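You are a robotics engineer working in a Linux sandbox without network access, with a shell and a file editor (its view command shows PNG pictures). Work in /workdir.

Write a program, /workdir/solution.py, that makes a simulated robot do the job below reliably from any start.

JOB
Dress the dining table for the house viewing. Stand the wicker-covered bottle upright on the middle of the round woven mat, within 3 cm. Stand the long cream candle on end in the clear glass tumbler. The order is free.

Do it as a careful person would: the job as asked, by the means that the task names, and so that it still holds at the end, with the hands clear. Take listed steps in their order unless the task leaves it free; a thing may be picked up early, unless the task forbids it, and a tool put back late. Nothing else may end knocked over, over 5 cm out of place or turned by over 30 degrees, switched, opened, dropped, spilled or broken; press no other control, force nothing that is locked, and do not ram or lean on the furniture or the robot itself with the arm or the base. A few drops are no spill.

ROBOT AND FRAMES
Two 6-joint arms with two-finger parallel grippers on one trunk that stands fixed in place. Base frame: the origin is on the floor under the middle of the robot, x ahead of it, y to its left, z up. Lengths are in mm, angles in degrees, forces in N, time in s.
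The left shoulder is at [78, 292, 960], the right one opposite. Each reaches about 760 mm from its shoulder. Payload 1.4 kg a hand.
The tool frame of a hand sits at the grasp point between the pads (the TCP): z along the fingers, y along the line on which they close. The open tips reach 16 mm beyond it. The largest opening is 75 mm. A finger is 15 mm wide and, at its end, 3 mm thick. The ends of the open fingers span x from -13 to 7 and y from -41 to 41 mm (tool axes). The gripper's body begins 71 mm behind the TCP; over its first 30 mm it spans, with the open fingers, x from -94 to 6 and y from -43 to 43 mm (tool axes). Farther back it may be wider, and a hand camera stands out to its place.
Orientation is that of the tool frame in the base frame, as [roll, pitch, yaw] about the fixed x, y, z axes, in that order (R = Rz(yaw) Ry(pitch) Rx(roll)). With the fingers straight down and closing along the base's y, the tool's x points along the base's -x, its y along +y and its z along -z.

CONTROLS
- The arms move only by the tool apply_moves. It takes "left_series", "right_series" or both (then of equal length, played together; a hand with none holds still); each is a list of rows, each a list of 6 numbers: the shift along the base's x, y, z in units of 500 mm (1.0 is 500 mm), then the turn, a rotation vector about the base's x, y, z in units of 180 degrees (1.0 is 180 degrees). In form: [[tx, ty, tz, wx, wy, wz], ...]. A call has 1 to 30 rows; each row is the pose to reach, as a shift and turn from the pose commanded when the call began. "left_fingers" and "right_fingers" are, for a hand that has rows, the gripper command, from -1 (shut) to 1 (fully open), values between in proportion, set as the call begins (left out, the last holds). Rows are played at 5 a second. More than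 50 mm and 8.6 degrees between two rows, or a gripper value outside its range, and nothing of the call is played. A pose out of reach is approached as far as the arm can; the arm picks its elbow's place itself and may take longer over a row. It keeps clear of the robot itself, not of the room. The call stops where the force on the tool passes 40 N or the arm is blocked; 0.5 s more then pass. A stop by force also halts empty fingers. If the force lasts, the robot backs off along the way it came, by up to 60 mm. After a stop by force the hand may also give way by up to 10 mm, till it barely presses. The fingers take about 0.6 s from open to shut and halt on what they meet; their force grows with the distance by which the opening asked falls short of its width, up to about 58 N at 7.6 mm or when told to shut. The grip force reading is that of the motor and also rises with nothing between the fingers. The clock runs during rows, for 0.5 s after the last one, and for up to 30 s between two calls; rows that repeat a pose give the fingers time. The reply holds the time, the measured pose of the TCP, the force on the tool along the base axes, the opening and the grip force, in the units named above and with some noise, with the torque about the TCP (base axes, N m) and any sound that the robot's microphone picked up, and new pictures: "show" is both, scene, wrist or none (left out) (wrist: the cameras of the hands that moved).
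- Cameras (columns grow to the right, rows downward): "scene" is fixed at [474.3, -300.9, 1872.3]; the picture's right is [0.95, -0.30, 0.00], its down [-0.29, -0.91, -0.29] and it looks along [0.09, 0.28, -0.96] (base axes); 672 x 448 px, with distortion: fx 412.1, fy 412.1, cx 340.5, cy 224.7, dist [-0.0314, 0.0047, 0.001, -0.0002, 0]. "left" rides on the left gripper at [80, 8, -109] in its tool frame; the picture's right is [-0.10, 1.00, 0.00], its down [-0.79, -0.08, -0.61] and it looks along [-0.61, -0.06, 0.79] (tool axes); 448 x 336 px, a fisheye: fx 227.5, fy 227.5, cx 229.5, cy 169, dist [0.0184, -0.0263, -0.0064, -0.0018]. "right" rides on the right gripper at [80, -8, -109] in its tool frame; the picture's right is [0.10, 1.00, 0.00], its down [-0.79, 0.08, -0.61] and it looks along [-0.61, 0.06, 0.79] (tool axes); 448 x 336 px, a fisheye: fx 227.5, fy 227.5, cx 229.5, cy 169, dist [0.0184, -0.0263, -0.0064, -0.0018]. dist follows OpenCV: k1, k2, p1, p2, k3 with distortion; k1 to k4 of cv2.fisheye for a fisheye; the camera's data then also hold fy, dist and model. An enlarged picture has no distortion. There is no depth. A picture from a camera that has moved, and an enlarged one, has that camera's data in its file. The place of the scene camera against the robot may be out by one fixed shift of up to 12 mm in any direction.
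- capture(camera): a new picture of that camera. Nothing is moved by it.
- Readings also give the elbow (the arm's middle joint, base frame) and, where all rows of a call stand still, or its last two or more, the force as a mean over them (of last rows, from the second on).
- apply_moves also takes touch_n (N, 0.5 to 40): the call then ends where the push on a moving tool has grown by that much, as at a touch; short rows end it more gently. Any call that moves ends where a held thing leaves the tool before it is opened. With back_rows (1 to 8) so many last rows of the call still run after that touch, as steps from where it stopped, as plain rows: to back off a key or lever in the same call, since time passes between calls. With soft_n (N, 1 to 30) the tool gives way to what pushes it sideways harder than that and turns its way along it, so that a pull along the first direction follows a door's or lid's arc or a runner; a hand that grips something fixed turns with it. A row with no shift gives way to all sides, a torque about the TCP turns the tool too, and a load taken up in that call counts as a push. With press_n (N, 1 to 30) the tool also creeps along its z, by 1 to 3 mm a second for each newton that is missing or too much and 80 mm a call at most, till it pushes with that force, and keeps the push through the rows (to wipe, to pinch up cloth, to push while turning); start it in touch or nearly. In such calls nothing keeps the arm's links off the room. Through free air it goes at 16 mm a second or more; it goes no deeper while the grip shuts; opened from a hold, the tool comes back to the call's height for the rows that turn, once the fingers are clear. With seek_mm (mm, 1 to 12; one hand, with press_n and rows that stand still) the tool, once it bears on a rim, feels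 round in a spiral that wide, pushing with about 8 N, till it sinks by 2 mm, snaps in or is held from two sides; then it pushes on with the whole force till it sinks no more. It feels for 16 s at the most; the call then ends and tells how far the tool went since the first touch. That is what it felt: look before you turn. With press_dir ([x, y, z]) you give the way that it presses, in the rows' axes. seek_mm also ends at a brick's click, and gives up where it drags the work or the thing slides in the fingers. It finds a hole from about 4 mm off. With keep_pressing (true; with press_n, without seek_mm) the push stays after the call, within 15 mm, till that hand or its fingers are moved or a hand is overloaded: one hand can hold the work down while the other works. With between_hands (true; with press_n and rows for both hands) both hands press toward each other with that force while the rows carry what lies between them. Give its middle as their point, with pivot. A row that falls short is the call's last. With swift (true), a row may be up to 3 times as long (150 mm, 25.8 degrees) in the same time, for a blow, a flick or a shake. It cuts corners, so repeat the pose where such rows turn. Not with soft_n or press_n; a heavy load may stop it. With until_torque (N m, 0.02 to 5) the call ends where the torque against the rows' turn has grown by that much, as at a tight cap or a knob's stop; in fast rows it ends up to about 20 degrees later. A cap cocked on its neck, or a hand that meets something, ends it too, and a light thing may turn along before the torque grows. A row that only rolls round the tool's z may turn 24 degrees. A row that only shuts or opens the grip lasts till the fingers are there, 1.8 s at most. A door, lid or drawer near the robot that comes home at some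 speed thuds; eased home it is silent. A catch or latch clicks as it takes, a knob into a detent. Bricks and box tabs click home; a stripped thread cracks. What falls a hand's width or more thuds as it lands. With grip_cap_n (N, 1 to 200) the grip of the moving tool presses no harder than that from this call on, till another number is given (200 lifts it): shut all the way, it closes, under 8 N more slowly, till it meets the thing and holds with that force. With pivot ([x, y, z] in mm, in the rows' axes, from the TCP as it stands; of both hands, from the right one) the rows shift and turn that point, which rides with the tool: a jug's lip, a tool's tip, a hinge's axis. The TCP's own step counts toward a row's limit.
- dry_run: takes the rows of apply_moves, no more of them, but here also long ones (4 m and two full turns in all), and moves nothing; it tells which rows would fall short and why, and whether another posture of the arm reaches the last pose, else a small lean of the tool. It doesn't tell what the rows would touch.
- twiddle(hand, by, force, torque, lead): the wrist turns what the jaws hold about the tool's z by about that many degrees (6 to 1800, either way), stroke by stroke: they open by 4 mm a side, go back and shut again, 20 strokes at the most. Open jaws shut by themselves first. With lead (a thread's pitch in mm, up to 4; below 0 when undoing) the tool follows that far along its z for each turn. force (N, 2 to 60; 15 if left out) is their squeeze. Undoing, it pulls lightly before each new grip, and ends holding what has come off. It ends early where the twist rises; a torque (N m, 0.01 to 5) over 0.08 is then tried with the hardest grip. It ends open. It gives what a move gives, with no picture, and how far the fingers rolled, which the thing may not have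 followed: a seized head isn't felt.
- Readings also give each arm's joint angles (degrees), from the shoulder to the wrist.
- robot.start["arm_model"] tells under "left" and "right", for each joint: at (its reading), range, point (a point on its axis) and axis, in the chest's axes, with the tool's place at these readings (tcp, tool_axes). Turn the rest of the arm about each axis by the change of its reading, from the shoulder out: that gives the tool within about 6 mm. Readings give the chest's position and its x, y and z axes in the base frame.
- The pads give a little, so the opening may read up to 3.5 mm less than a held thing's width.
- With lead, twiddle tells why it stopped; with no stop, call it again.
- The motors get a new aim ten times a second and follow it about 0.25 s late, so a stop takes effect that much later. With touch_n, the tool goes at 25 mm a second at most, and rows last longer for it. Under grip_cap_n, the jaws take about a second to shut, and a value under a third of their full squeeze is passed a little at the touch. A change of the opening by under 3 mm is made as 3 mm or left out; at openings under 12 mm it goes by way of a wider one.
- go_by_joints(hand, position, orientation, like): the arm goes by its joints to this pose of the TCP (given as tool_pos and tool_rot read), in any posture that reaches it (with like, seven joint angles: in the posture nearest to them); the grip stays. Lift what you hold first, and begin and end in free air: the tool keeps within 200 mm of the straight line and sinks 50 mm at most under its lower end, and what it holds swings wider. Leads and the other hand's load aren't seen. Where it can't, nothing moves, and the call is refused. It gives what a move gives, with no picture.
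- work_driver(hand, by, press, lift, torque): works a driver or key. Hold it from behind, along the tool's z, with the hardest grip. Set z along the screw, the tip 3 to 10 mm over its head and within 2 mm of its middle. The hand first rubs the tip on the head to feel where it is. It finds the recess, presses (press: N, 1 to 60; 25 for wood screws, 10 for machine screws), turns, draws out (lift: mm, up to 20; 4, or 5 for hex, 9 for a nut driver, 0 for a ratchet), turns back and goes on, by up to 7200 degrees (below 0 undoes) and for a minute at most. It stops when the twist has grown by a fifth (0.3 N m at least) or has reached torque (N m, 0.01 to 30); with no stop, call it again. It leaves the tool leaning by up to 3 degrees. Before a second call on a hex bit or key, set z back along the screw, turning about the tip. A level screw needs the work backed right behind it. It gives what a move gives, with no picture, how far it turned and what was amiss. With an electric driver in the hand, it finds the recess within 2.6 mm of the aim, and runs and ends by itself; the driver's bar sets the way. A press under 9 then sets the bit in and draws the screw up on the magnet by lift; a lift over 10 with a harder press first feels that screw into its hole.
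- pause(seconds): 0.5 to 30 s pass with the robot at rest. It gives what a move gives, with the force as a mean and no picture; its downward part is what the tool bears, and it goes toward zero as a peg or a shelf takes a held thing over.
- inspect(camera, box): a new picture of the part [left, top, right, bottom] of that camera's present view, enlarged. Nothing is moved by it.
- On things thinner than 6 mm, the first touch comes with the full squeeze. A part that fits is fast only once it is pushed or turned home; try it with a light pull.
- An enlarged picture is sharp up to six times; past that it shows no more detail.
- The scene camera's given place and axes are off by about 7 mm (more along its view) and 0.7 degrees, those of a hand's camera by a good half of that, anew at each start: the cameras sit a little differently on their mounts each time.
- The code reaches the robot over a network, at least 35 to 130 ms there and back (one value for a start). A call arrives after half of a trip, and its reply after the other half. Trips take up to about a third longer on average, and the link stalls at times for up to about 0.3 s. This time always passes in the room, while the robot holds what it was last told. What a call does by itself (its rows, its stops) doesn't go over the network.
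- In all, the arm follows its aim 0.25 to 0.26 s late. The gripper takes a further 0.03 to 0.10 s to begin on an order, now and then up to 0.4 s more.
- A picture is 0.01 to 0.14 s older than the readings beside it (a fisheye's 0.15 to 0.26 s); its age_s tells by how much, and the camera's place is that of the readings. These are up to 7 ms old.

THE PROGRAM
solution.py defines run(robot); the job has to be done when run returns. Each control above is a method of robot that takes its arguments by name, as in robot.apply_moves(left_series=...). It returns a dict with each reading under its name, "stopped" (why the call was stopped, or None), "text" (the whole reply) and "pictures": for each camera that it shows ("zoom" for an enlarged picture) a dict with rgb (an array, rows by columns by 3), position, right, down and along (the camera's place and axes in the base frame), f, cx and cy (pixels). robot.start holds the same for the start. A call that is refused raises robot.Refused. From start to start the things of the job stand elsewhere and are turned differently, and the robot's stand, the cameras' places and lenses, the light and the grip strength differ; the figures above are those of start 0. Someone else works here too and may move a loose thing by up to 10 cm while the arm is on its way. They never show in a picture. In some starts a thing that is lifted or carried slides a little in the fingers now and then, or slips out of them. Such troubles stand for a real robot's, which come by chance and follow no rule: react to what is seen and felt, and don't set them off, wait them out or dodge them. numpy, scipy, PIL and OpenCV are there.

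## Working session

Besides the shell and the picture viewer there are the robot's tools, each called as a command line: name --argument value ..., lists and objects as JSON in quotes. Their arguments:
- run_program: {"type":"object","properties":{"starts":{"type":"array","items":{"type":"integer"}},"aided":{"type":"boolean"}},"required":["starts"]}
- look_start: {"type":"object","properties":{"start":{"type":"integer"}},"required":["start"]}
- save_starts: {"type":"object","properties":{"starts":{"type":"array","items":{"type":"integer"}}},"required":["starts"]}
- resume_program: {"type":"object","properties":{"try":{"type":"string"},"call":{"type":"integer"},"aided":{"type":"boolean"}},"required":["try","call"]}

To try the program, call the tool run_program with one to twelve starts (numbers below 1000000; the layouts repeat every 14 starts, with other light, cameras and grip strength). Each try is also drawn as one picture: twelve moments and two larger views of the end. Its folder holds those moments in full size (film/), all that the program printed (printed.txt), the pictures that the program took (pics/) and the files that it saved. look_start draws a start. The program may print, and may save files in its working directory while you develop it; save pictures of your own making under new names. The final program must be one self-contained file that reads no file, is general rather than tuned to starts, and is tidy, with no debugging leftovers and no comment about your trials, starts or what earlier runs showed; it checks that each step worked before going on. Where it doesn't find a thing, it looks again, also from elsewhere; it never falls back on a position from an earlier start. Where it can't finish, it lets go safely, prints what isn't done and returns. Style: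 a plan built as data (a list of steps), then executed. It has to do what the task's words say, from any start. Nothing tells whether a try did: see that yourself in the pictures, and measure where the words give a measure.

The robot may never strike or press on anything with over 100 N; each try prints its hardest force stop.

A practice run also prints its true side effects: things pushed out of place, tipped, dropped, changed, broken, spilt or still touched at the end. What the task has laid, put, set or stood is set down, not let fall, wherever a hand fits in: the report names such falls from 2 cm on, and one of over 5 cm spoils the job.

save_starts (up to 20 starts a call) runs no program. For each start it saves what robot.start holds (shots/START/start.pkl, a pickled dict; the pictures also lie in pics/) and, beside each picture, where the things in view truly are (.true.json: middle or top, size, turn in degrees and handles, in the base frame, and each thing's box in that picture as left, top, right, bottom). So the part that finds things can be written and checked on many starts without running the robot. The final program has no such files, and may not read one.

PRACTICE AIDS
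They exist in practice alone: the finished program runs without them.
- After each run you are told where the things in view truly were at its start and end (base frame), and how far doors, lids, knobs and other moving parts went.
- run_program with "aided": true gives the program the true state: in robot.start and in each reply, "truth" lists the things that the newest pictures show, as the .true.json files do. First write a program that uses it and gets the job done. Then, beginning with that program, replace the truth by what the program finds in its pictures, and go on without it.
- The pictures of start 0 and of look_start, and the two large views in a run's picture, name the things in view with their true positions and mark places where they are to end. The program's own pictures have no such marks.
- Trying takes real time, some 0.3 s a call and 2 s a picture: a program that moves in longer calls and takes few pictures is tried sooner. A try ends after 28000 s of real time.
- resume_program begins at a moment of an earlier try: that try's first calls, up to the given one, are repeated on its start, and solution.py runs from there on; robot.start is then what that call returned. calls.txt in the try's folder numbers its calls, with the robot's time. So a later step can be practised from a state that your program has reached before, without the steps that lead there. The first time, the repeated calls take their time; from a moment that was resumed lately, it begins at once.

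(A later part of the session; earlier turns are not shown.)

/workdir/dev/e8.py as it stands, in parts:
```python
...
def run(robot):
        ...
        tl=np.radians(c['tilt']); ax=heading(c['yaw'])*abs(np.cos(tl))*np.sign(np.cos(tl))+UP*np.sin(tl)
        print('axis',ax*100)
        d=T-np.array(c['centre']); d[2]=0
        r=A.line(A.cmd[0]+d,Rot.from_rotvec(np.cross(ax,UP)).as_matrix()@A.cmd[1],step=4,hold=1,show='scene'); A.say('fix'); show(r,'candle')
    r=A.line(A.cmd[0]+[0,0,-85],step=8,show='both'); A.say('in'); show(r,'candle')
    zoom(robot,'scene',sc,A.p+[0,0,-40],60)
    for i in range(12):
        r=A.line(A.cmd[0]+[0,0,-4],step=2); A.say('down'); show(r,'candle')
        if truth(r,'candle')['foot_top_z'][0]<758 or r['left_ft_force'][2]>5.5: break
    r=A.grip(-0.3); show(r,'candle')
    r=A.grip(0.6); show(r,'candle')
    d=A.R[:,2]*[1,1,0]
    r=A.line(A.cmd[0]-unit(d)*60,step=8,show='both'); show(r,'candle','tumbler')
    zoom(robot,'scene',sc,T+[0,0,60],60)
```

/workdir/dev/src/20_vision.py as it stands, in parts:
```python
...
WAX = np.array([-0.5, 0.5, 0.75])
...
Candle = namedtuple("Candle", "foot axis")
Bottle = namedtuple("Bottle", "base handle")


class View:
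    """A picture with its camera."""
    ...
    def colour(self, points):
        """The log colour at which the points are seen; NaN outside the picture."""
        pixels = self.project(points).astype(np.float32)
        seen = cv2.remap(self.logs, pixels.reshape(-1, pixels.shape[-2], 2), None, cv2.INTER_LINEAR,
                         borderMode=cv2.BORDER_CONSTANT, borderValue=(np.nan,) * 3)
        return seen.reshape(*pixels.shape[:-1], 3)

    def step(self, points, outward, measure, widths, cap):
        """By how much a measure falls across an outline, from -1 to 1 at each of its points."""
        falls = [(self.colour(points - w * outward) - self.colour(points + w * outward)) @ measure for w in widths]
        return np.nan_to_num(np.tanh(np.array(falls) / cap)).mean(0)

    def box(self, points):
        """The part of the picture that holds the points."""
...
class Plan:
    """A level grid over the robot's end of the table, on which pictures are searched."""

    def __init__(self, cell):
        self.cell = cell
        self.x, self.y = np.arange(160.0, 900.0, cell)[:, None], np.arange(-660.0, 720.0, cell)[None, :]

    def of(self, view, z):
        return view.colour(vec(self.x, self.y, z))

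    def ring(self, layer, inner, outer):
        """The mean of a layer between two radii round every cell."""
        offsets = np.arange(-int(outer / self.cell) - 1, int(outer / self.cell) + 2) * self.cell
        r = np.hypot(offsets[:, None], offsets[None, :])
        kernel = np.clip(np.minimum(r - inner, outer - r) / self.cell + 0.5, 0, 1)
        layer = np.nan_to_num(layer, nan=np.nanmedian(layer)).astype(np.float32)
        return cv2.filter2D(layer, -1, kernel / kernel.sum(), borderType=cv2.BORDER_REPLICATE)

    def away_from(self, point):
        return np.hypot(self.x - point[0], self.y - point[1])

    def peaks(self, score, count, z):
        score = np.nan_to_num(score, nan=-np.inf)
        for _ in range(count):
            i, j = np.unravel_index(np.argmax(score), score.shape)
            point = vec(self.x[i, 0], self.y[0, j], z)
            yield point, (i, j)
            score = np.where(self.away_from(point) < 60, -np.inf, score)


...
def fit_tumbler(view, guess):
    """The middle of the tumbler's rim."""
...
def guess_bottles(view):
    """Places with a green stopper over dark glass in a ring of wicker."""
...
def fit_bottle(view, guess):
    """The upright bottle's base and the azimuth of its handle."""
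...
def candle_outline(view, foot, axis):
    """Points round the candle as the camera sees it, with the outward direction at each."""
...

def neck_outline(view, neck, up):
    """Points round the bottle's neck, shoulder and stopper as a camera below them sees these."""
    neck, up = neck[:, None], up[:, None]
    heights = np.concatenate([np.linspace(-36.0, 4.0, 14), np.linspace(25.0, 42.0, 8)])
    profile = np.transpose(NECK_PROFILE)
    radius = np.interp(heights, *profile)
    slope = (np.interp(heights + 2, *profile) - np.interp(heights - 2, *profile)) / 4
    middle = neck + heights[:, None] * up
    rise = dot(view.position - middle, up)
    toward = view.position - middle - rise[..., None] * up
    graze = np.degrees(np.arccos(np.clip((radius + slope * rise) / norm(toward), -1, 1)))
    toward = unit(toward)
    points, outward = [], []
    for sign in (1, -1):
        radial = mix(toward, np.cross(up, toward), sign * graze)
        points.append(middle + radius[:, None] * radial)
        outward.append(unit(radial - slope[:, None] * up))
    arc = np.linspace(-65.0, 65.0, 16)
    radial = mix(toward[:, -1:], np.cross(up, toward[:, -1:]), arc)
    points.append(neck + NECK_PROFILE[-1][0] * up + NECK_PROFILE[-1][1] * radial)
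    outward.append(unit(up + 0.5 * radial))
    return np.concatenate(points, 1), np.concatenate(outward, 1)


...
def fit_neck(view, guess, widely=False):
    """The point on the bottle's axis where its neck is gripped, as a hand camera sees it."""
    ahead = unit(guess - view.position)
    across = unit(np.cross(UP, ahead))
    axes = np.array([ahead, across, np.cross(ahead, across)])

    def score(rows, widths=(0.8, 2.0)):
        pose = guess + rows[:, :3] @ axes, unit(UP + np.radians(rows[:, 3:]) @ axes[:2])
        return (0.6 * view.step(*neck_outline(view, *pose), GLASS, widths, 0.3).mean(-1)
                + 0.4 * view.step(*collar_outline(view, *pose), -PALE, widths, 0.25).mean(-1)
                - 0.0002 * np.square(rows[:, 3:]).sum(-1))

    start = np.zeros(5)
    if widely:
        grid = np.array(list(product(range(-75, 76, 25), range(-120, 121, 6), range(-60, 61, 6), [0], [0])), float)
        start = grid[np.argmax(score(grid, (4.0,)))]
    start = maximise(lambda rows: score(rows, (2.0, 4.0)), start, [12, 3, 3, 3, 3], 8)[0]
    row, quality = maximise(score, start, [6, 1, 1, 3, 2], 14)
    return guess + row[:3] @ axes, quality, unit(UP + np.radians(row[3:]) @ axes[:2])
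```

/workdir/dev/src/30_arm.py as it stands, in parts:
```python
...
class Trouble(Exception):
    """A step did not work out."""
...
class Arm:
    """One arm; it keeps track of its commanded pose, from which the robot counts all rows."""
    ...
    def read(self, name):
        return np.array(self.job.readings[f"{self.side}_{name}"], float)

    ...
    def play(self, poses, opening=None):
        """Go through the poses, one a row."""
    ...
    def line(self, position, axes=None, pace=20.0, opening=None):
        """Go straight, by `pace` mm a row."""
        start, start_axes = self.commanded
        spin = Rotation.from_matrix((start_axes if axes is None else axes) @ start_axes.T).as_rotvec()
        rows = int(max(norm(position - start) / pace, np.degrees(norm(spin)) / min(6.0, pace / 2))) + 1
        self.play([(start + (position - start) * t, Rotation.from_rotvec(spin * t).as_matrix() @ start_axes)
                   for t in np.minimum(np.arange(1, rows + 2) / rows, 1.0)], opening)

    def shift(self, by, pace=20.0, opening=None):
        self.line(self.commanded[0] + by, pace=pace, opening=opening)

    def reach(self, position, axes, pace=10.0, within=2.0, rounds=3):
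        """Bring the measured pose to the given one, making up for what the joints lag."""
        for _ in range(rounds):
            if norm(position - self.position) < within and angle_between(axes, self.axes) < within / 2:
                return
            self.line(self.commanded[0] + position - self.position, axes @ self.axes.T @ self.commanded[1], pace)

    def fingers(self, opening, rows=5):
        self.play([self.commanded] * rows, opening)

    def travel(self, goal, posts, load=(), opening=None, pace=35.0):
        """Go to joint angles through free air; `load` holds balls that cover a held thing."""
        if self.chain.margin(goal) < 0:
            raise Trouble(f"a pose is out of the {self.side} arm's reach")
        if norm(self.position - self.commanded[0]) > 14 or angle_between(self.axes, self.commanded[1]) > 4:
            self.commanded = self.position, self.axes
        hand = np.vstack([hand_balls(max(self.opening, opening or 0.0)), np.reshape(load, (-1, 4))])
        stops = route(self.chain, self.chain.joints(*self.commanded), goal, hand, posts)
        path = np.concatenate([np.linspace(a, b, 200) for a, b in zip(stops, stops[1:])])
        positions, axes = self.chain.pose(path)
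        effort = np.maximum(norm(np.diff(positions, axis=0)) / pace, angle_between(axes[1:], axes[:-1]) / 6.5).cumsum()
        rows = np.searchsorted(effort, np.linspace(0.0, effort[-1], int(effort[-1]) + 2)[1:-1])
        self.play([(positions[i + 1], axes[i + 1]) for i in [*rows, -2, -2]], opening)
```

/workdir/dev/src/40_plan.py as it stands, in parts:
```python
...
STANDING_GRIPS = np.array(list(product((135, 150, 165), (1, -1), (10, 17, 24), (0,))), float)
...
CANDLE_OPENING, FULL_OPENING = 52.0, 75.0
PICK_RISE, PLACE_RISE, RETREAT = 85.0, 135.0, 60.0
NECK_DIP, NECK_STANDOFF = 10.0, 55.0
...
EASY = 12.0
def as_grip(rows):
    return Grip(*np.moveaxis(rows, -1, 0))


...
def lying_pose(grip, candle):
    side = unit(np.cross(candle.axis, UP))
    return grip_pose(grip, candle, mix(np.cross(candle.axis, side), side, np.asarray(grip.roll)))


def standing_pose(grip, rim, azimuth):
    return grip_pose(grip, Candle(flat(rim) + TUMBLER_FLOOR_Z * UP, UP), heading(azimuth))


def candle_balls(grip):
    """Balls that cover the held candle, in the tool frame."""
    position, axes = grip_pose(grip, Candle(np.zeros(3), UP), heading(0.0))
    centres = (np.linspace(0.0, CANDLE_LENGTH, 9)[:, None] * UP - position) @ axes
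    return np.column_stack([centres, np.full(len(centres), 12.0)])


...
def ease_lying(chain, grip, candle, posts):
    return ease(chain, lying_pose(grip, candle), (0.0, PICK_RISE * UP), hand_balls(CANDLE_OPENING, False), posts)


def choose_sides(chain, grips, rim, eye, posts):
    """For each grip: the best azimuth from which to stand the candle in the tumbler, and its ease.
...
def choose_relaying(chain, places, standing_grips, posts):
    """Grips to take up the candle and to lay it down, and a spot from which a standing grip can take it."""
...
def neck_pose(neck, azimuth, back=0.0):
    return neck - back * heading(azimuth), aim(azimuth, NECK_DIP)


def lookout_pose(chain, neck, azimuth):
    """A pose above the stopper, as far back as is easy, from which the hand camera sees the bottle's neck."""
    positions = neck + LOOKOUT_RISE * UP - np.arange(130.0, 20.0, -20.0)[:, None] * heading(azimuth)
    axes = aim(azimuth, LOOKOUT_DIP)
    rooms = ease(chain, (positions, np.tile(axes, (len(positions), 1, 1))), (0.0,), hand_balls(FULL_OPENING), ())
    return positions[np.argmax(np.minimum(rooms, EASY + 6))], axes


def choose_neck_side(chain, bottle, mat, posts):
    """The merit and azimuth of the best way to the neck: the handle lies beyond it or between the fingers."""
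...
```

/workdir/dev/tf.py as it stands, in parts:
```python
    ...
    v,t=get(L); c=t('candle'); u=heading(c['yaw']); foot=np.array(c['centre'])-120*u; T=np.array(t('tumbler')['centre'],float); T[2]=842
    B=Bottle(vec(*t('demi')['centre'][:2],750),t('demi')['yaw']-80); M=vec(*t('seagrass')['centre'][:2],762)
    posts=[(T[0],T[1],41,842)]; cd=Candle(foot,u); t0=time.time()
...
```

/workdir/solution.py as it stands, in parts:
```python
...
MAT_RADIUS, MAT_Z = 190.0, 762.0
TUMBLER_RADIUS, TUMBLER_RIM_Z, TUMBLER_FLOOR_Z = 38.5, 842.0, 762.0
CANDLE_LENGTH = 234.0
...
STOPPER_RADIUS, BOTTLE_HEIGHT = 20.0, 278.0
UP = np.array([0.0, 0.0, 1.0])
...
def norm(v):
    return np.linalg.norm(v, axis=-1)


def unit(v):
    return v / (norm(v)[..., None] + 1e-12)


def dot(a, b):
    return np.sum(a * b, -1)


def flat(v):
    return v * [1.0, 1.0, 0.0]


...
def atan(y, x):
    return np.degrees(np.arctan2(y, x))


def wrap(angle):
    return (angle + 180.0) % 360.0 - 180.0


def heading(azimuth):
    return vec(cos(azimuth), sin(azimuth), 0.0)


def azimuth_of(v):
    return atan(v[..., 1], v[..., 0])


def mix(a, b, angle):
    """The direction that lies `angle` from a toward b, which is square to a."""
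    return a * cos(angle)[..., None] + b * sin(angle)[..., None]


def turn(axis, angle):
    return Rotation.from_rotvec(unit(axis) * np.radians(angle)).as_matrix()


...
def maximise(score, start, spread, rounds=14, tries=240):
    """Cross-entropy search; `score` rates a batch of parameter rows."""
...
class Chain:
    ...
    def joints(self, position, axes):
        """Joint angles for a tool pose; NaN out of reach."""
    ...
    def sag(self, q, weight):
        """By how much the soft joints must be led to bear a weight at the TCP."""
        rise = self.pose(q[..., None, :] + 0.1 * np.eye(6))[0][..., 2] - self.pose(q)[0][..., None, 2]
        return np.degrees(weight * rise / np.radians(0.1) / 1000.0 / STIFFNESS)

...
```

```bash
cd /workdir && python - <<'E'
p='/workdir/dev/src/40_plan.py'; s=open(p).read()
s=s.replace("PICK_RISE, PLACE_RISE, RETREAT = 85.0,","PICK_RISE, PLACE_RISE, RETREAT = 95.0,")
open(p,'w').write(s)
p='/workdir/dev/src/30_arm.py'; s=open(p).read()
s=s.replace('''    def travel(self''','''    def sink(self, free, limit):
        """Go down by `free`, then feel on till the hand stops following, and take the push off again."""
        self.shift(-free * UP, pace=8.0)
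        heights = [self.position[2]]
        while len(heights) < 4 or heights[-4] - heights[-1] > 3.5:
            if 4.0 * len(heights) > limit:
                raise Trouble(f"the {self.side} hand met nothing on its way down")
            self.play([(self.commanded[0] - 4.0 * UP, self.commanded[1])])
            heights.append(self.position[2])
        self.shift((12.0 + heights[-1] - heights[-4]) * UP)

    def travel(self''')
open(p,'w').write(s)
p='/workdir/dev/src/20_vision.py'; s=open(p).read()
s=s.replace('''    def step(self, points, outward, measure, widths, cap):
        """By how much a measure falls across an outline, from -1 to 1 at each of its points."""
        falls = [(self.colour(points - w * outward) - self.colour(points + w * outward)) @ measure for w in widths]
        return np.nan_to_num(np.tanh(np.array(falls) / cap)).mean(0)''','''    def step(self, points, outward, measure, widths, cap, unseen=0.0):
        """By how much a measure falls across an outline, from -1 to 1 at each of its points."""
        falls = [(self.colour(points - w * outward) - self.colour(points + w * outward)) @ measure for w in widths]
        return np.nan_to_num(np.tanh(np.array(falls) / cap), nan=unseen).mean(0)''')
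s=s.replace('''def neck_outline(view''','''def fit_near_candle(view, guess, widely=False):
    """The lying candle as a hand camera sees it, whose own height and lean are unsure."""
    middle = guess.foot + guess.axis * CANDLE_LENGTH / 2
    axes = np.array([guess.axis, np.cross(UP, guess.axis), UP])

    def pose(rows):
        axis = mix(mix(axes[0], axes[1], rows[:, 3]), UP, rows[:, 4])
        return middle + rows[:, :3] @ axes - axis * CANDLE_LENGTH / 2, axis

    def score(rows, widths=(1.0, 2.5)):
        edges = view.step(*candle_outline(view, *pose(rows)), WAX, widths, 0.4, unseen=0.4)
        return edges.mean(-1) - 0.0006 * rows[:, 4] ** 2 - 0.00004 * rows[:, 2] ** 2

    start = np.zeros(5)
    if widely:
        grid = np.array(list(product(range(-100, 101, 20), range(-110, 111, 5), [0], range(-20, 21, 4), [0])), float)
        start = grid[np.argmax(score(grid, (5.0,)))]
    start = maximise(lambda rows: score(rows, (2.5, 5.0)), start, [12, 4, 10, 3, 2], 10)[0]
    row, quality = maximise(score, start, [6, 1.5, 6, 1, 2], 14)
    foot, axis = pose(row[None])
    axis = unit(flat(axis[0]))
    return Candle(middle + row[:3] @ axes - axis * CANDLE_LENGTH / 2, axis), quality


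def fit_upright_candle(view, guess):
    return guess, 1.0


def neck_outline(view''')
s=s.replace('''    arc = np.linspace(-65.0, 65.0, 16)
    radial = mix(toward[:, -1:], np.cross(up, toward[:, -1:]), arc)''','''    top_edge = toward[:, -1:] * np.where(rise[:, -1:, None] > 0, -1.0, 1.0)
    radial = mix(top_edge, np.cross(up, top_edge), np.linspace(-65.0, 65.0, 16))''')
s=s.replace("as a camera below them sees these","as the camera sees these")
s=s.replace("return guess + row[:3] @ axes, quality, unit(UP + np.radians(row[3:]) @ axes[:2])","return Neck(guess + row[:3] @ axes, unit(UP + np.radians(row[3:]) @ axes[:2])), quality")
s=s.replace('Bottle = namedtuple("Bottle", "base handle")','Bottle = namedtuple("Bottle", "base handle")\nNeck = namedtuple("Neck", "point up")')
open(p,'w').write(s)
E
cat > dev/src/50_job.py <<'E'

# ---------------------------------------------------------------- knowing where things are

PARKED = np.array([0.0, -45.0, 112.0, 68.0, 90.0, 0.0])


def drum(base, radius, heights):
    return np.concatenate([base + height * UP + radius * heading(np.arange(0.0, 360.0, 45.0)) for height in heights])


def around_candle(candle):
    return np.vstack([drum(candle.foot + end * candle.axis, 30.0, (0.0,)) for end in (0.0, CANDLE_LENGTH)])


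# How a thing is guessed at and fitted, what to enlarge, and the least quality of a fit that counts.
Finder = namedtuple("Finder", "guess fit extent sure")
FINDERS = {
    "mat": Finder(guess_mats, fit_mat, None, 0.3),
    "bottle": Finder(guess_bottles, lambda view, guess: fit_bottle(view, guess),
                     lambda base: drum(base, 105.0, (100.0, BOTTLE_HEIGHT)), 0.5),
    "tumbler": Finder(guess_tumblers, fit_tumbler, lambda rim: drum(rim, 70.0, (0.0,)), 0.4),
    "candle": Finder(guess_candles, fit_lying_candle, around_candle, 0.6),
}


class Job:
    """The robot and what is known of the table."""

    def __init__(self, robot):
        self.robot, self.readings = robot, robot.start
        self.arms = [Arm(self, side) for side in ("left", "right")]
        self.places = {"bottle": Bottle(guess_bottles(View(robot.start["pictures"]["scene"]))[0], 0.0)}
        self.eye = np.array(robot.start["pictures"]["scene"]["position"], float)
        self.doubted = []
        self.offset = np.zeros(3)  # from a place in the scene camera's terms to the same in the working arm's
        self.way_back = None  # the step that sets down the candle while it is held

    def look(self, camera="scene"):
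        return View(self.robot.capture(camera=camera)["pictures"][camera])

    def zoom(self, view, points, camera="scene"):
        return View(self.robot.inspect(camera=camera, box=view.box(points))["pictures"]["zoom"])

    def spot(self, name, view, camera="scene"):
        """Where a camera sees a thing, or None."""
        finder = FINDERS[name]
        for guess in finder.guess(view):
            closer = self.zoom(view, finder.extent(guess), camera) if finder.extent else view
            place, quality = finder.fit(closer, guess)
            note("spot", name, place, quality)  #dev
            if quality > finder.sure:
                return place
        return None

    def survey(self):
        """Find all things anew."""
        for arm in self.arms:
            self.park(arm)
        view, places = self.look(), {}
        for name in FINDERS:
            place = None
            if name == "candle" and "tumbler" in places:
                place = self.candle_in(places["tumbler"], view)
            place = self.spot(name, view) if place is None else place
            if place is not None:
                places[name] = place
        self.places = places

    def candle_in(self, rim, view):
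        guess = Candle(flat(rim) + TUMBLER_FLOOR_Z * UP, UP)
        candle, quality = fit_upright_candle(self.zoom(view, drum(guess.foot, 90.0, (0.0, CANDLE_LENGTH))), guess)
        return candle if quality > 0.4 else None

    def place(self, name):
        if name not in self.places:
            raise Trouble(f"the {name} is not to be seen")
        return self.places[name]

    def posts(self):
        """What stands on the table, as posts for the arms to keep clear of."""
        posts = []
        if "bottle" in self.places:
            posts += [(*self.places["bottle"].base[:2], radius, top) for radius, top in ((90, 945), (72, 990), (30, 1042))]
        if "tumbler" in self.places:
            posts.append((*self.places["tumbler"][:2], TUMBLER_RADIUS + 3, TUMBLER_RIM_Z))
        if "candle" in self.places and self.places["candle"].axis[2] > 0.5:
            foot, axis = self.places["candle"]
            posts += [(*(foot + s * axis)[:2], 15.0, (foot + s * axis)[2] + 10) for s in (130.0, 180.0, CANDLE_LENGTH)]
        return posts

    def park(self, arm):
        if abs(arm.q - PARKED).max() > 6:
            arm.travel(PARKED, self.posts())

    def confirm(self, expected, sighted):
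        """A thing far from where the scene camera had it may have been moved: plan anew, once for each place."""
        if norm(flat(sighted - expected)) > 40 and all(norm(expected - place) > 15 for place in self.doubted):
            self.doubted.append(expected)
            raise Trouble("it is no longer where it was")
        self.offset = flat(sighted - expected)


# ---------------------------------------------------------------- the candle's steps

def reach_for_candle(job, arm, grip):
    """Bring the open fingers over the lying candle, led by the hand camera."""
    candle = job.place("candle")
    position, axes = lying_pose(grip, candle)
    arm.travel(arm.chain.joints(position + PICK_RISE * UP, axes), job.posts(), opening=CANDLE_OPENING)
    for rise, widely in ((60.0, True), (50.0, False)):
        candle, quality = fit_near_candle(job.look(arm.side), candle, widely)
        note("near candle", candle.foot + 120 * candle.axis, azimuth_of(candle.axis), quality)  #dev
        if quality < 0.45:
            raise Trouble("the hand camera does not see the candle")
        job.confirm(job.place("candle").foot, candle.foot)
        position, axes = lying_pose(grip, candle)
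        arm.reach(position + rise * UP, axes, within=3.0)


def check_candle_held(arm):
    if not 9.0 < arm.opening < 25.0:
        raise Trouble("the candle is not in the fingers")


def pick_up_candle(job, arm, grip):
    arm.sink(25.0, 75.0)
    note("touch", arm.position)  #dev
    arm.fingers(0.0)
    check_candle_held(arm)
    job.way_back = Step("lay the candle back", lay_candle, (arm, grip, job.place("candle")))
    arm.shift(60.0 * UP, pace=12.0)
    check_candle_held(arm)


def lay_candle(job, arm, grip, spot):
    """Lay the held candle down, and let it come to rest between the fingers before they leave."""
    position, axes = lying_pose(grip, spot)
    arm.travel(arm.chain.joints(position + job.offset + 60.0 * UP, axes), job.posts(), candle_balls(grip), pace=25.0)
    check_candle_held(arm)
    arm.sink(25.0, 90.0)
    note("touch", arm.position)  #dev
    job.way_back = None
    arm.fingers(arm.opening + 7.0, rows=8)
    arm.fingers(CANDLE_OPENING - 12.0)
    arm.shift(75.0 * UP, pace=12.0)


def carry_candle(job, arm, grip, azimuth):
    position, axes = standing_pose(grip, job.place("tumbler"), azimuth)
    arm.travel(arm.chain.joints(position + job.offset + PLACE_RISE * UP, axes), job.posts(), candle_balls(grip), pace=25.0)
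    check_candle_held(arm)


def sight_held_candle(job, arm, grip, foot_z):
    """The upright candle in the hand, and the way from its foot to the tumbler's middle."""
    view = job.look()
    rim = job.place("tumbler")
    guess = Candle(flat(arm.position + 9.0 * unit(flat(arm.axes[:, 2])) - job.offset) + foot_z * UP, UP)
    closer = job.zoom(view, np.vstack([drum(guess.foot, 60.0, (0.0, CANDLE_LENGTH)), drum(rim, 55.0, (0.0,))]))
    seen, quality = fit_tumbler(closer, rim)
    note("rim", seen - rim, quality)  #dev
    candle, quality = fit_upright_candle(closer, guess)
    note("held candle", flat(rim - candle.foot), np.degrees(candle.axis[:2]), quality)  #dev
    if quality < 0.3:
        raise Trouble("the held candle is not to be seen")
    return candle, flat(rim - candle.foot)


def righted(arm, grip, candle, way):
    """The tool pose at which the held candle is plumb, with its foot moved along the way."""
    upright = Rotation.from_rotvec(np.cross(candle.axis, UP)).as_matrix()
    return arm.position + way + grip.along * (UP - candle.axis), upright @ arm.axes


def tilt_of(candle):
    return atan(norm(flat(candle.axis)), candle.axis[2])


def stand_candle(job, arm, grip):
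    """Lower the candle plumb onto the tumbler's floor; a touch on the rim tells how high its foot is."""
    drop = grip.along  # from the TCP to the foot
    for _ in range(3):
        for _ in range(3):
            candle, way = sight_held_candle(job, arm, grip, arm.position[2] - drop)
            if norm(way) < 5.0 and tilt_of(candle) < 2.0:
                break
            arm.reach(*righted(arm, grip, candle, way))
        arm.sink(20.0, PLACE_RISE + 60.0)
        note("touch", arm.position, arm.position[2] - drop)  #dev
        check_candle_held(arm)
        if arm.position[2] - drop < (TUMBLER_RIM_Z + TUMBLER_FLOOR_Z) / 2:
            return
        drop = arm.position[2] - TUMBLER_RIM_Z
        arm.shift(45.0 * UP, pace=10.0)
    raise Trouble("the candle does not go into the tumbler")


def right_candle(job, arm, grip):
    """Check that the candle stands plumb inside the tumbler, and stand it anew while it does not."""
    for _ in range(3):
        candle, way = sight_held_candle(job, arm, grip, TUMBLER_FLOOR_Z)
        if norm(way) > TUMBLER_RADIUS:
            raise Trouble("the candle stands beside the tumbler")
        if tilt_of(candle) < 1.5 and norm(way) < 18.0:
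            return
        position, axes = righted(arm, grip, candle, way)
        arm.shift(25.0 * UP, pace=10.0)
        arm.reach(position + 25.0 * UP, axes)
        arm.sink(15.0, 60.0)


def release_candle(job, arm):
    job.way_back = None
    job.places["candle"] = Candle(flat(job.place("tumbler")) + TUMBLER_FLOOR_Z * UP, UP)
    arm.fingers(arm.opening + 10.0)
    arm.fingers(CANDLE_OPENING)
    arm.shift(-RETREAT * unit(flat(arm.axes[:, 2])), pace=10.0)


def plan_candle(job):
    candle, rim, posts = job.place("candle"), job.place("tumbler"), job.posts()
    if candle.axis[2] > 0.5:
        return []
    arm = min(job.arms, key=lambda arm: norm(rim - arm.chain.base))
    azimuths, standing = choose_sides(arm.chain, STANDING_GRIPS, rim, job.eye, posts)
    rooms = np.minimum(standing, ease_lying(arm.chain, as_grip(STANDING_GRIPS), candle, posts))
    best = np.argmax(rooms)
    if rooms[best] < EASY:
        handy = STANDING_GRIPS[standing >= min(EASY + 6, standing.max())]
        places = {name: job.place(name) for name in FINDERS}
        relaying = choose_relaying(arm.chain, places, handy, posts)
        if relaying:
            _, grip, laying, spot = relaying
            note("relay", grip, laying.roll, spot.foot + 120 * spot.axis, azimuth_of(spot.axis))  #dev
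            return [Step("reach for the candle", reach_for_candle, (arm, grip)),
                    Step("pick the candle up", pick_up_candle, (arm, grip)),
                    Step("lay the candle where it can be taken for standing", lay_candle, (arm, laying, spot))]
    if rooms[best] < 3:
        raise Trouble("the candle or the tumbler is out of reach")
    grip = as_grip(STANDING_GRIPS[best])
    note("direct", grip, rooms[best], azimuths[best])  #dev
    return [Step("reach for the candle", reach_for_candle, (arm, grip)),
            Step("pick the candle up", pick_up_candle, (arm, grip)),
            Step("hold the candle upright over the tumbler", carry_candle, (arm, grip, azimuths[best])),
            Step("lower the candle into the tumbler", stand_candle, (arm, grip)),
            Step("set the candle plumb", right_candle, (arm, grip)),
            Step("let go of the candle", release_candle, (arm,))]


# ---------------------------------------------------------------- the bottle's steps

def sight_neck(job, arm, guess, widely):
    neck, quality = fit_neck(job.look(arm.side), guess, widely)
    note("neck", neck.point, np.degrees(neck.up[:2]), quality)  #dev
    if quality < 0.3:
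        raise Trouble("the hand camera does not see the bottle's neck")
    return neck


def reach_for_bottle(job, arm, azimuth):
    """Bring the open fingers round the bottle's neck, led by the hand camera."""
    expected = job.place("bottle").base + NECK_HEIGHT * UP
    arm.travel(arm.chain.joints(*lookout_pose(arm.chain, expected, azimuth)), job.posts(), opening=FULL_OPENING)
    neck = sight_neck(job, arm, expected, True)
    job.confirm(expected, neck.point)
    position, axes = neck_pose(neck.point, azimuth, NECK_STANDOFF + 15.0)
    arm.line(position, axes, pace=12.0)
    for look in range(4):
        neck = sight_neck(job, arm, neck.point, look == 0)
        position, axes = neck_pose(neck.point, azimuth, NECK_STANDOFF)
        axes = turn(heading(azimuth), np.clip(atan(dot(neck.up, heading(azimuth - 90.0)), neck.up[2]), -7, 7)) @ axes
        settled = look > 0 and norm(position - arm.position) < 8.0
        if settled:
            break
        arm.reach(position, axes)
    arm.shift(neck.point - arm.position, pace=8.0)
    arm.reach(neck.point, axes, within=2.5)
    note("at neck", arm.position - neck.point)  #dev


def grip_bottle(job, arm):
    arm.fingers(0.0, rows=6)
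    if not 31.0 < arm.opening < 44.0:
        raise Trouble("the bottle's neck is not in the fingers")


def carry_bottle(job, arm):
    """Take up the weight, carry the bottle low over the table and hand the weight to the mat, all in one move."""
    bottle, mat = job.place("bottle"), job.place("mat")
    start, axes = arm.position, arm.axes
    way, rise = flat(mat - bottle.base), MAT_Z - bottle.base[2]
    swing = np.clip(wrap(azimuth_of(start + way - arm.chain.base) - azimuth_of(axes[:, 2])), -80.0, 80.0)
    stages = [(5, 0.0, 0.0, 1.0), (3, 0.0, rise + 28.0, 1.0), (12, 1.0, rise + 28.0, 1.0), (4, 1.0, rise - 2.0, 1.0),
              (5, 1.0, rise - 2.0, 0.0), (1, 1.0, rise - 2.0, 0.0)]  # rows; then share of the way, height, load
    poses, before = [], np.zeros(3)
    for rows, *after in stages:
        for share, height, load in np.linspace(before, after, rows + 1)[1:]:
            q = arm.chain.joints(start + share * way + height * UP, turn(UP, share * swing) @ axes)
            poses.append(arm.chain.pose(q + arm.chain.sag(q, load * BOTTLE_WEIGHT)))
        before = after
    arm.play(poses)
    job.places["bottle"] = bottle._replace(base=mat)


def release_bottle(job, arm):
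    arm.fingers(FULL_OPENING)
    arm.shift(-80.0 * unit(flat(arm.axes[:, 2])), pace=12.0)


def plan_bottle(job):
    bottle, mat = job.place("bottle"), job.place("mat")
    if norm(flat(bottle.base - mat)) < MAT_RADIUS - 40:
        bottle = job.places["bottle"] = fit_on_mat(job, bottle)
    note("bottle off by", flat(bottle.base - mat))  #dev
    if norm(flat(bottle.base - mat)) < 12.0:
        return []
    posts = [post for post in job.posts() if norm(post[:2] - bottle.base[:2]) > 1]
    (merit, azimuth), arm = max(((choose_neck_side(arm.chain, bottle, mat, posts), arm) for arm in job.arms),
                                key=lambda option: option[0])
    if merit == -np.inf:
        raise Trouble("the bottle or the mat is out of reach")
    return [Step("reach for the bottle", reach_for_bottle, (arm, azimuth)),
            Step("grip the bottle's neck", grip_bottle, (arm,)),
            Step("set the bottle on the mat", carry_bottle, (arm,)),
            Step("let go of the bottle", release_bottle, (arm,))]


def fit_on_mat(job, bottle):
    ray = bottle.base + BOTTLE_HEIGHT * UP - job.eye
    return bottle._replace(base=bottle.base + ray * (MAT_Z - bottle.base[2]) / ray[2])


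# ---------------------------------------------------------------- the plan

Step = namedtuple("Step", "words action arguments")
GOALS = [("the candle stands in the tumbler", plan_candle), ("the bottle stands on the middle of the mat", plan_bottle)]
TRIES = 7


def execute(job, plan):
    for step in plan:
        print(step.words)
        step.action(job, *step.arguments)


def let_go(job):
    """Set down what is held, open the hands and draw them back."""
    for arm in job.arms:
        if abs(arm.q - PARKED).max() > 6:
            try:
                if job.way_back and 9.0 < arm.opening < 25.0:
                    arm.shift(PLACE_RISE * UP * (arm.axes[2, 2] > -0.6) * (arm.position[2] < 980), pace=12.0)
                    execute(job, [job.way_back])
                else:
                    arm.fingers(max(arm.opening + 35.0, CANDLE_OPENING))
                    arm.shift(-55.0 * arm.axes[:, 2], pace=12.0)
            except Trouble as trouble:
                print("trouble:", trouble)
    job.way_back = None


def run(robot):
    job = Job(robot)
    tries = dict.fromkeys(dict(GOALS), TRIES)
    while True:
        job.survey()
        undone = []
        for words, planner in GOALS:
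            try:
                plan = planner(job)
                if not plan:
                    continue
                undone.append(words)
                if tries[words]:
                    tries[words] -= 1
                    execute(job, plan)
                    break
            except Trouble as trouble:
                print("trouble:", trouble)
                let_go(job)
                undone.append(words)
                if tries[words]:
                    tries[words] -= 1
                    break
        else:
            print("Not done: " + "; ".join(undone) if undone else "The table is dressed.")
            return
E
cat > dev/wrap.py <<'E'

# ================= development wrapper
import pickle, time
np.set_printoptions(suppress=True, linewidth=200, precision=1)
DEV = {"truth": {}, "n": 0, "log": [], "t": 0}
def fmt(x):
    if isinstance(x, tuple): return "(" + " ".join(fmt(y) for y in x) + ")"
    if isinstance(x, (float, np.floating)): return "%.2f" % x
    return str(x)
def note(*a): print("   #%d t%.0f" % (DEV["n"], DEV["t"]), *[fmt(x) for x in a])
def T(name):
    return next((t for k, t in DEV["truth"].items() if name in k), None)
class Spy:
    def __init__(s, robot):
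        s.robot, s.Refused, s.start = robot, robot.Refused, robot.start; s.see(robot.start); s.shown = {}
    def see(s, r):
        DEV["t"] = r.get("time", DEV["t"])
        for t in r.get("truth") or []: DEV["truth"][t["name"]] = t
    def __getattr__(s, name):
        def call(**k):
            r = getattr(s.robot, name)(**k); DEV["n"] += 1; s.see(r)
            if r.get("stopped"): note("STOPPED", r["stopped"][:150])
            if name == "capture":
                for key in ("candle", "demi", "tumbler", "seagrass"):
                    t = T(key)
                    if t:
                        now = (*t["centre"], t["yaw"] * (abs(t["tilt"]) < 80), t["tilt"])
                        if key not in s.shown or np.abs(np.subtract(now, s.shown[key])).max() > 1.5:
                            s.shown[key] = now; note("      TRUE", key, t["centre"], t["yaw"], t["tilt"], t["foot_top_z"])
            if name in ("capture", "inspect"):
                DEV["log"].append((DEV["n"], dict(DEV["truth"]), {k: v for k, v in r.items() if k not in ("pictures", "truth", "text")}))
            return r
        return call
def true_candle():
    t = T("candle"); axis = mix(heading(t["yaw"]), UP, np.array(float(t["tilt"])))
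    return Candle(np.array(t["centre"]) - 120 * axis, axis)
_fit_upright = fit_upright_candle
def fit_upright_candle(view, guess, *a):
    DEV["log"].append((DEV["n"], "upright", tuple(guess), a))
    if not CHEAT: return _fit_upright(view, guess, *a)
    c = true_candle(); job = DEV["job"]
    rim = job.places.get("tumbler", guess.foot)
    return Candle(c.foot + flat(rim - T("tumbler")["centre"]), c.axis), float(c.axis[2] > 0.5)
_Job = Job
class Job(_Job):
    def __init__(s, robot): DEV["job"] = s; super().__init__(robot)
_run = run
def run(robot):
    try: _run(Spy(robot))
    finally: pickle.dump(DEV["log"], open("log.pkl", "wb"))
E
cat > dev/build.sh <<'E'
#!/bin/bash
# usage: build.sh final | dev [CHEAT]
cd /workdir
if [ "$1" = final ]; then cat dev/src/*.py | grep -v '#dev$' > solution.py
else (cat dev/src/*.py; echo "CHEAT = ${2:-0}"; cat dev/wrap.py $3) > solution.py; fi
python -m py_compile solution.py && wc -l solution.py
E
chmod +x dev/build.sh; dev/build.sh dev 1
```

```text
1236 solution.py
```

run_program --starts '[1,9]' --aided true

```text
start 1: the program ran to its end; ended at 244 s after 194 calls; force stops 0; side effects: none; picture: runs/020_start1/film.png
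truly, at the start (base frame, mm): wicker demijohn middle [412.0, -342.0, 883.0], turned -93.0 degrees; round seagrass mat middle [541.0, 8.0, 759.0], turned -91.0 degrees; dinner candle middle [567.0, 296.0, 761.0], turned -11.0 degrees; tumbler middle [516.0, 511.0, 796.0], turned -173.0 degrees; green stopper middle [413.0, -342.0, 1014.0], turned -93.0 degrees; woven place mat middle [549.0, 26.0, 752.0], its own corners [[409.0, -202.0, 753.0], [690.0, -183.0, 753.0], [691.0, 246.0, 753.0], [382.0, 218.0, 753.0]], 93% lying open
truly, at the end (base frame, mm): wicker demijohn middle [537.0, 7.0, 895.0], turned -67.0 degrees; round seagrass mat middle [546.0, 11.0, 759.0], turned -90.0 degrees; dinner candle middle [516.0, 514.0, 882.0], turned 175.0 degrees; tumbler middle [516.0, 511.0, 796.0], turned -173.0 degrees; green stopper middle [538.0, 8.0, 1028.0], turned -65.0 degrees
1.3]
grip the bottle's neck
set the bottle on the mat
   #133 t149 STOPPED stopped in row 13 (right hand): the held thing left the tool; the commanded pose is now the measured one
trouble: stopped in row 13 (right hand): the held thing left the tool; the commanded pose is now the measured one
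   #137 t155       TRUE demi [422.0, -291.0, 883.0] -93.00 0 [750.0, 1016.0]
   #137 t155 spot mat [553.7   1.7 762. ] 0.66
   #138 t155 spot bottle ([ 433.7 -299.8  750. ] 189.00) 0.88
   #139 t155 spot tumbler [525.8 511.7 842. ] 0.90
   #140 t155 bottle off by [-120.  -301.5   -0. ]
reach for the bottle
   #142 t158 neck [ 430.2 -298.1  996.5] [-4.7  3. ] 0.46
   #144 t161 neck [ 409.  -290.3 1005.2] [-8.6  1.1] 0.64
   #146 t163 neck [ 403.7 -291.8 1003.2] [-6.3  2.2] 0.62
   #148 t167 at neck [ 1.1  0.1 -0.9]
grip the bottle's neck
set the bottle on the mat
let go of the bottle
   #154 t183       TRUE demi [535.0, -5.0, 895.0] -72.00 0 [762.0, 1028.0]
   #154 t183       TRUE seagrass [542.0, 10.0, 759.0] -91.00 0 [756.0, 762.0]
   #154 t183 spot mat [556.5   3.8 762. ] 0.66
   #155 t183 spot bottle ([546.6  -7.8 750. ] 210.00) 0.86
   #156 t183 spot tumbler [525.9 511.3 842. ] 0.91
   #157 t183 bottle off by [ -9.8 -10.6   0. ]
reach for the bottle
   #159 t187 neck [ 523.3    2.3 1024.5] [8.  7.8] 0.52
   #161 t190 neck [ 520.5    2.5 1020. ] [-8.6 -4.3] 0.60
   #164 t193 neck [ 522.8    3.8 1021.5] [-10.7  -5.8] 0.66
   #167 t197 at neck [0.2 0.6 0.5]
grip the bottle's neck
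set the bottle on the mat
let go of the bottle
   #173 t214       TRUE demi [535.0, 8.0, 895.0] -69.00 0 [762.0, 1028.0]
   #173 t214       TRUE seagrass [545.0, 11.0, 759.0] -90.00 0 [756.0, 762.0]
   #173 t214 spot mat [559.7   5.7 762. ] 0.65
   #174 t214 spot bottle ([546.    5.2 750. ] 213.00) 0.86
   #175 t214 spot tumbler [525.8 511.7 842. ] 0.91
   #176 t214 bottle off by [-13.6   0.4   0. ]
reach for the bottle
   #178 t218 neck [ 518.    11.5 1023. ] [1.7 3.1] 0.55
   #180 t220 neck [ 520.4   16.4 1021.5] [-8.9 -4.7] 0.66
   #183 t224 neck [ 523.2   17.2 1021.8] [-10.5  -5.7] 0.68
   #185 t227 at neck [-0.   0.3 -0.7]
grip the bottle's neck
set the bottle on the mat
let go of the bottle
   #191 t244       TRUE demi [537.0, 7.0, 895.0] -67.00 0 [762.0, 1028.0]
   #191 t244 spot mat [560.9   5.4 762. ] 0.66
   #192 t244 spot bottle ([548.9   4.6 750. ] 216.00) 0.86
   #193 t244 spot tumbler [525.9 511.8 842. ] 0.90
   #194 t244 bottle off by [-11.9   0.1   0. ]
The table is dressed.

start 9: the program ran to its end; ended at 154 s after 123 calls; force stops 0; side effects: none; picture: runs/020_start9/film.png
truly, at the start (base frame, mm): wicker demijohn middle [447.0, -392.0, 883.0], turned 152.0 degrees; round seagrass mat middle [541.0, -42.0, 759.0], turned -91.0 degrees; dinner candle middle [493.0, 290.0, 761.0], turned -176.0 degrees; tumbler middle [535.0, 403.0, 796.0], turned -79.0 degrees; green stopper middle [446.0, -393.0, 1014.0], turned 152.0 degrees; padded stool middle [115.0, -625.0, 331.0], turned -98.0 degrees; woven place mat middle [548.0, -24.0, 752.0], its own corners [[408.0, -252.0, 753.0], [689.0, -232.0, 753.0], [689.0, 198.0, 753.0], [382.0, 169.0, 753.0]], 94% lying open
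truly, at the end (base frame, mm): wicker demijohn middle [531.0, -41.0, 895.0], turned 126.0 degrees; round seagrass mat middle [541.0, -41.0, 759.0], turned -90.0 degrees; dinner candle middle [532.0, 407.0, 882.0], turned 133.0 degrees; tumbler middle [535.0, 403.0, 796.0], turned -79.0 degrees; green stopper middle [530.0, -42.0, 1026.0], turned 133.0 degrees
 ([ 427.2 -400.8  750. ] 72.00) 0.88
   #5 t8 spot tumbler [521.4 406.4 842. ] 0.99
   #7 t8 spot candle ([599.  299.2 760. ] [-1.  -0.1  0. ]) 0.90
   #7 t8 direct (135.00 -1.00 24.00 0.00) 21.03 -52.00
reach for the candle
   #9 t13 near candle [502.8 288.6 778.2] -176.56 0.83
   #11 t15 near candle [507.7 288.1 779.2] -176.59 0.82
pick the candle up
   #28 t31 touch [497.2 287.9 772. ]
hold the candle upright over the tumbler
lower the candle into the tumbler
   #32 t41       TRUE candle [555.0, 401.0, 1034.0] 7.00 88 [913.0, 1156.0]
   #33 t41 rim [0.2 0.2 0. ] 0.82
   #33 t41 held candle [-15.8   2.5  -0. ] [2.  0.2] 1.00
   #36 t44       TRUE candle [534.0, 403.0, 1033.0] -5.00 89 [912.0, 1154.0]
   #37 t44 rim [-0.4 -0.5  0. ] 0.87
   #37 t44 held candle [ 3.1 -0.2 -0. ] [ 1.  -0.1] 1.00
   #77 t77 touch [521.9 409.9 880.3] 745.30
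set the candle plumb
   #78 t77       TRUE candle [533.0, 404.0, 883.0] -151.00 90 [762.0, 1003.0]
   #79 t77 rim [-0.1 -0.9  0. ] 0.90
   #79 t77 held candle [ 2. -1.  0.] [-0. -0.] 1.00
let go of the candle
   #84 t89       TRUE candle [532.0, 407.0, 882.0] 133.00 92 [761.0, 1003.0]
   #84 t89 spot mat [523. -47. 762.] 0.59
   #85 t89 spot bottle ([ 427.2 -400.8  750. ] 72.00) 0.88
   #86 t89 spot tumbler [521.5 406.7 842. ] 1.00
   #87 t89 bottle off by [ -95.8 -353.8   -0. ]
reach for the bottle
   #89 t93 neck [ 435.5 -400.   980.9] [-0.3 -2.6] 0.51
   #91 t97 neck [ 459.1 -385.   986.4] [-5.7 -5.8] 0.69
   #95 t101 neck [ 456.6 -386.7  987. ] [-4.4 -4.3] 0.71
   #97 t105 at neck [ 0.7 -1.5  1.5]
grip the bottle's neck
set the bottle on the mat
let go of the bottle
   #103 t123       TRUE demi [540.0, -32.0, 895.0] 127.00 0 [762.0, 1028.0]
   #103 t123 spot mat [522.8 -46.4 762. ] 0.59
   #104 t123 spot bottle ([523.9 -37.5 750. ] 48.00) 0.85
   #105 t123 spot tumbler [521.5 406.7 842. ] 1.00
   #106 t123 bottle off by [ 1.7 12.1  0. ]
reach for the bottle
   #108 t127 neck [528.8 -36.5 995.1] [9.3 1.3] 0.48
   #110 t130 neck [549.3 -28.4 999.1] [-4.9 -6.3] 0.70
   #113 t134 neck [ 549.   -28.1 1000.6] [-4.5 -7.1] 0.75
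   #114 t136 at neck [ 0.2 -0.8  1.2]
grip the bottle's neck
set the bottle on the mat
let go of the bottle
   #120 t153       TRUE demi [531.0, -41.0, 895.0] 126.00 0 [762.0, 1028.0]
   #120 t153 spot mat [523.2 -45.2 762. ] 0.58
   #121 t153 spot bottle ([515.3 -46.9 750. ] 45.00) 0.85
   #122 t153 spot tumbler [521.6 406.6 842. ] 1.00
   #123 t153 bottle off by [-7.2  1.7  0. ]
The table is dressed.
```

```bash
cd /workdir && head -62 runs/020_start1/printed.txt; ls runs/020_start1 runs/020_start1/pics | head -40
```

```text
   #3 t6       TRUE candle [567.0, 296.0, 761.0] -11.00 0 [750.0, 772.0]
   #3 t6       TRUE demi [412.0, -342.0, 883.0] -93.00 0 [750.0, 1016.0]
   #3 t6       TRUE tumbler [516.0, 511.0, 796.0] -173.00 0 [750.0, 842.0]
   #3 t6       TRUE seagrass [541.0, 8.0, 759.0] -91.00 0 [756.0, 762.0]
   #3 t6 spot mat [555.1   1.9 762. ] 0.66
   #4 t6 spot bottle ([ 424.3 -350.8  750. ] 183.00) 0.89
   #5 t6 spot tumbler [526.  511.5 842. ] 0.99
   #7 t6 spot candle ([460.2 318.  760. ] [ 1.  -0.2  0. ]) 0.89
   #7 t6 relay (105.00 1.00 -24.00 0.00) 0.00 [500. 323. 760.] 90.00
reach for the candle
   #9 t12 near candle [573.7 292.6 759.2] -12.73 0.72
   #13 t16 near candle [588.7 290.2 754.4] -12.83 0.75
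pick the candle up
   #26 t28 touch [575.8 294.2 766.3]
lay the candle where it can be taken for standing
   #45 t50 touch [513.3 305.5 770.6]
   #50 t62       TRUE candle [516.0, 296.0, 767.0] 90.00 3 [750.0, 784.0]
   #50 t62 spot mat [554.9   2.2 762. ] 0.65
   #51 t62 spot bottle ([ 424.3 -350.8  750. ] 186.00) 0.90
   #52 t62 spot tumbler [526.1 511.4 842. ] 0.99
   #54 t62 spot candle ([527.6 176.5 760. ] [-0.  1.  0.]) 0.93
   #54 t62 direct (135.00 1.00 10.00 0.00) 17.20 -10.60
reach for the candle
   #56 t68 near candle [516.1 295.5 769.6] 88.90 0.81
   #58 t70 near candle [516.3 300.4 766.4] 88.87 0.81
pick the candle up
   #72 t83 touch [517.1 316.3 768.7]
hold the candle upright over the tumbler
lower the candle into the tumbler
   #76 t93       TRUE candle [504.0, 516.0, 1000.0] 24.00 85 [878.0, 1121.0]
   #77 t93 rim [-0.1  0.2  0. ] 0.82
   #77 t93 held candle [21.6 -0.7 -0. ] [4.6 2. ] 1.00
   #81 t96       TRUE candle [515.0, 511.0, 1001.0] 47.00 90 [880.0, 1122.0]
   #82 t96 rim [-0.3  0.6  0. ] 0.88
   #82 t96 held candle [ 1.  0. -0.] [0. 0.] 1.00
   #111 t120 touch [518.5 512.7 903.6] 768.60
set the candle plumb
   #112 t120       TRUE candle [519.0, 513.0, 883.0] -164.00 90 [762.0, 1003.0]
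   #113 t120 rim [ 0.1 -0.9  0. ] 0.59
   #113 t120 held candle [-3. -2.  0.] [-0. -0.] 1.00
let go of the candle
   #118 t130       TRUE candle [516.0, 514.0, 882.0] 175.00 92 [761.0, 1003.0]
   #118 t130 spot mat [554.8   1.7 762. ] 0.67
   #119 t130 spot bottle ([ 424.4 -350.8  750. ] 186.00) 0.90
   #120 t130 spot tumbler [526.  511.5 842. ] 0.91
   #121 t130 bottle off by [-130.4 -352.5   -0. ]
reach for the bottle
   #123 t133 neck [ 396.4 -356.1  999. ] [3.8 4.3] 0.63
   #125 t136 neck [ 402.2 -342.8 1005.3] [-2.7  1.5] 0.56
   #129 t140 neck [ 400.2 -345.  1004.8] [-10.3   1.3] 0.64
   #131 t143 at neck [ 0.6 -0.9  1.3]
grip the bottle's neck
set the bottle on the mat
   #133 t149 STOPPED stopped in row 13 (right hand): the held thing left the tool; the commanded pose is now the measured one
trouble: stopped in row 13 (right hand): the held thing left the tool; the commanded pose is now the measured one
   #137 t155       TRUE demi [422.0, -291.0, 883.0] -93.00 0 [750.0, 1016.0]
   #137 t155 spot mat [553.7   1.7 762. ] 0.66
   #138 t155 spot bottle ([ 433.7 -299.8  750. ] 189.00) 0.88
   #139 t155 spot tumbler [525.8 511.7 842. ] 0.90
   #140 t155 bottle off by [-120.  -301.5   -0. ]
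reach for the bottle
   #142 t158 neck [ 430.2 -298.1  996.5] [-4.7  3. ] 0.46
runs/020_start1:
calls.txt
film
film.png
log.pkl
pics
printed.txt
solution.py

runs/020_start1/pics:
000_left.json
000_left.png
000_right.json
000_right.png
000_scene.json
000_scene.png
004_scene.json
004_scene.png
005_zoom.json
005_zoom.png
006_zoom.json
006_zoom.png
007_zoom.json
007_zoom.png
008_zoom.json
008_zoom.png
011_left.json
011_left.png
015_left.json
015_left.png
060_scene.json
060_scene.png
061_zoom.json
061_zoom.png
062_zoom.json
062_zoom.png
063_zoom.json
063_zoom.png
064_zoom.json
064_zoom.png
```

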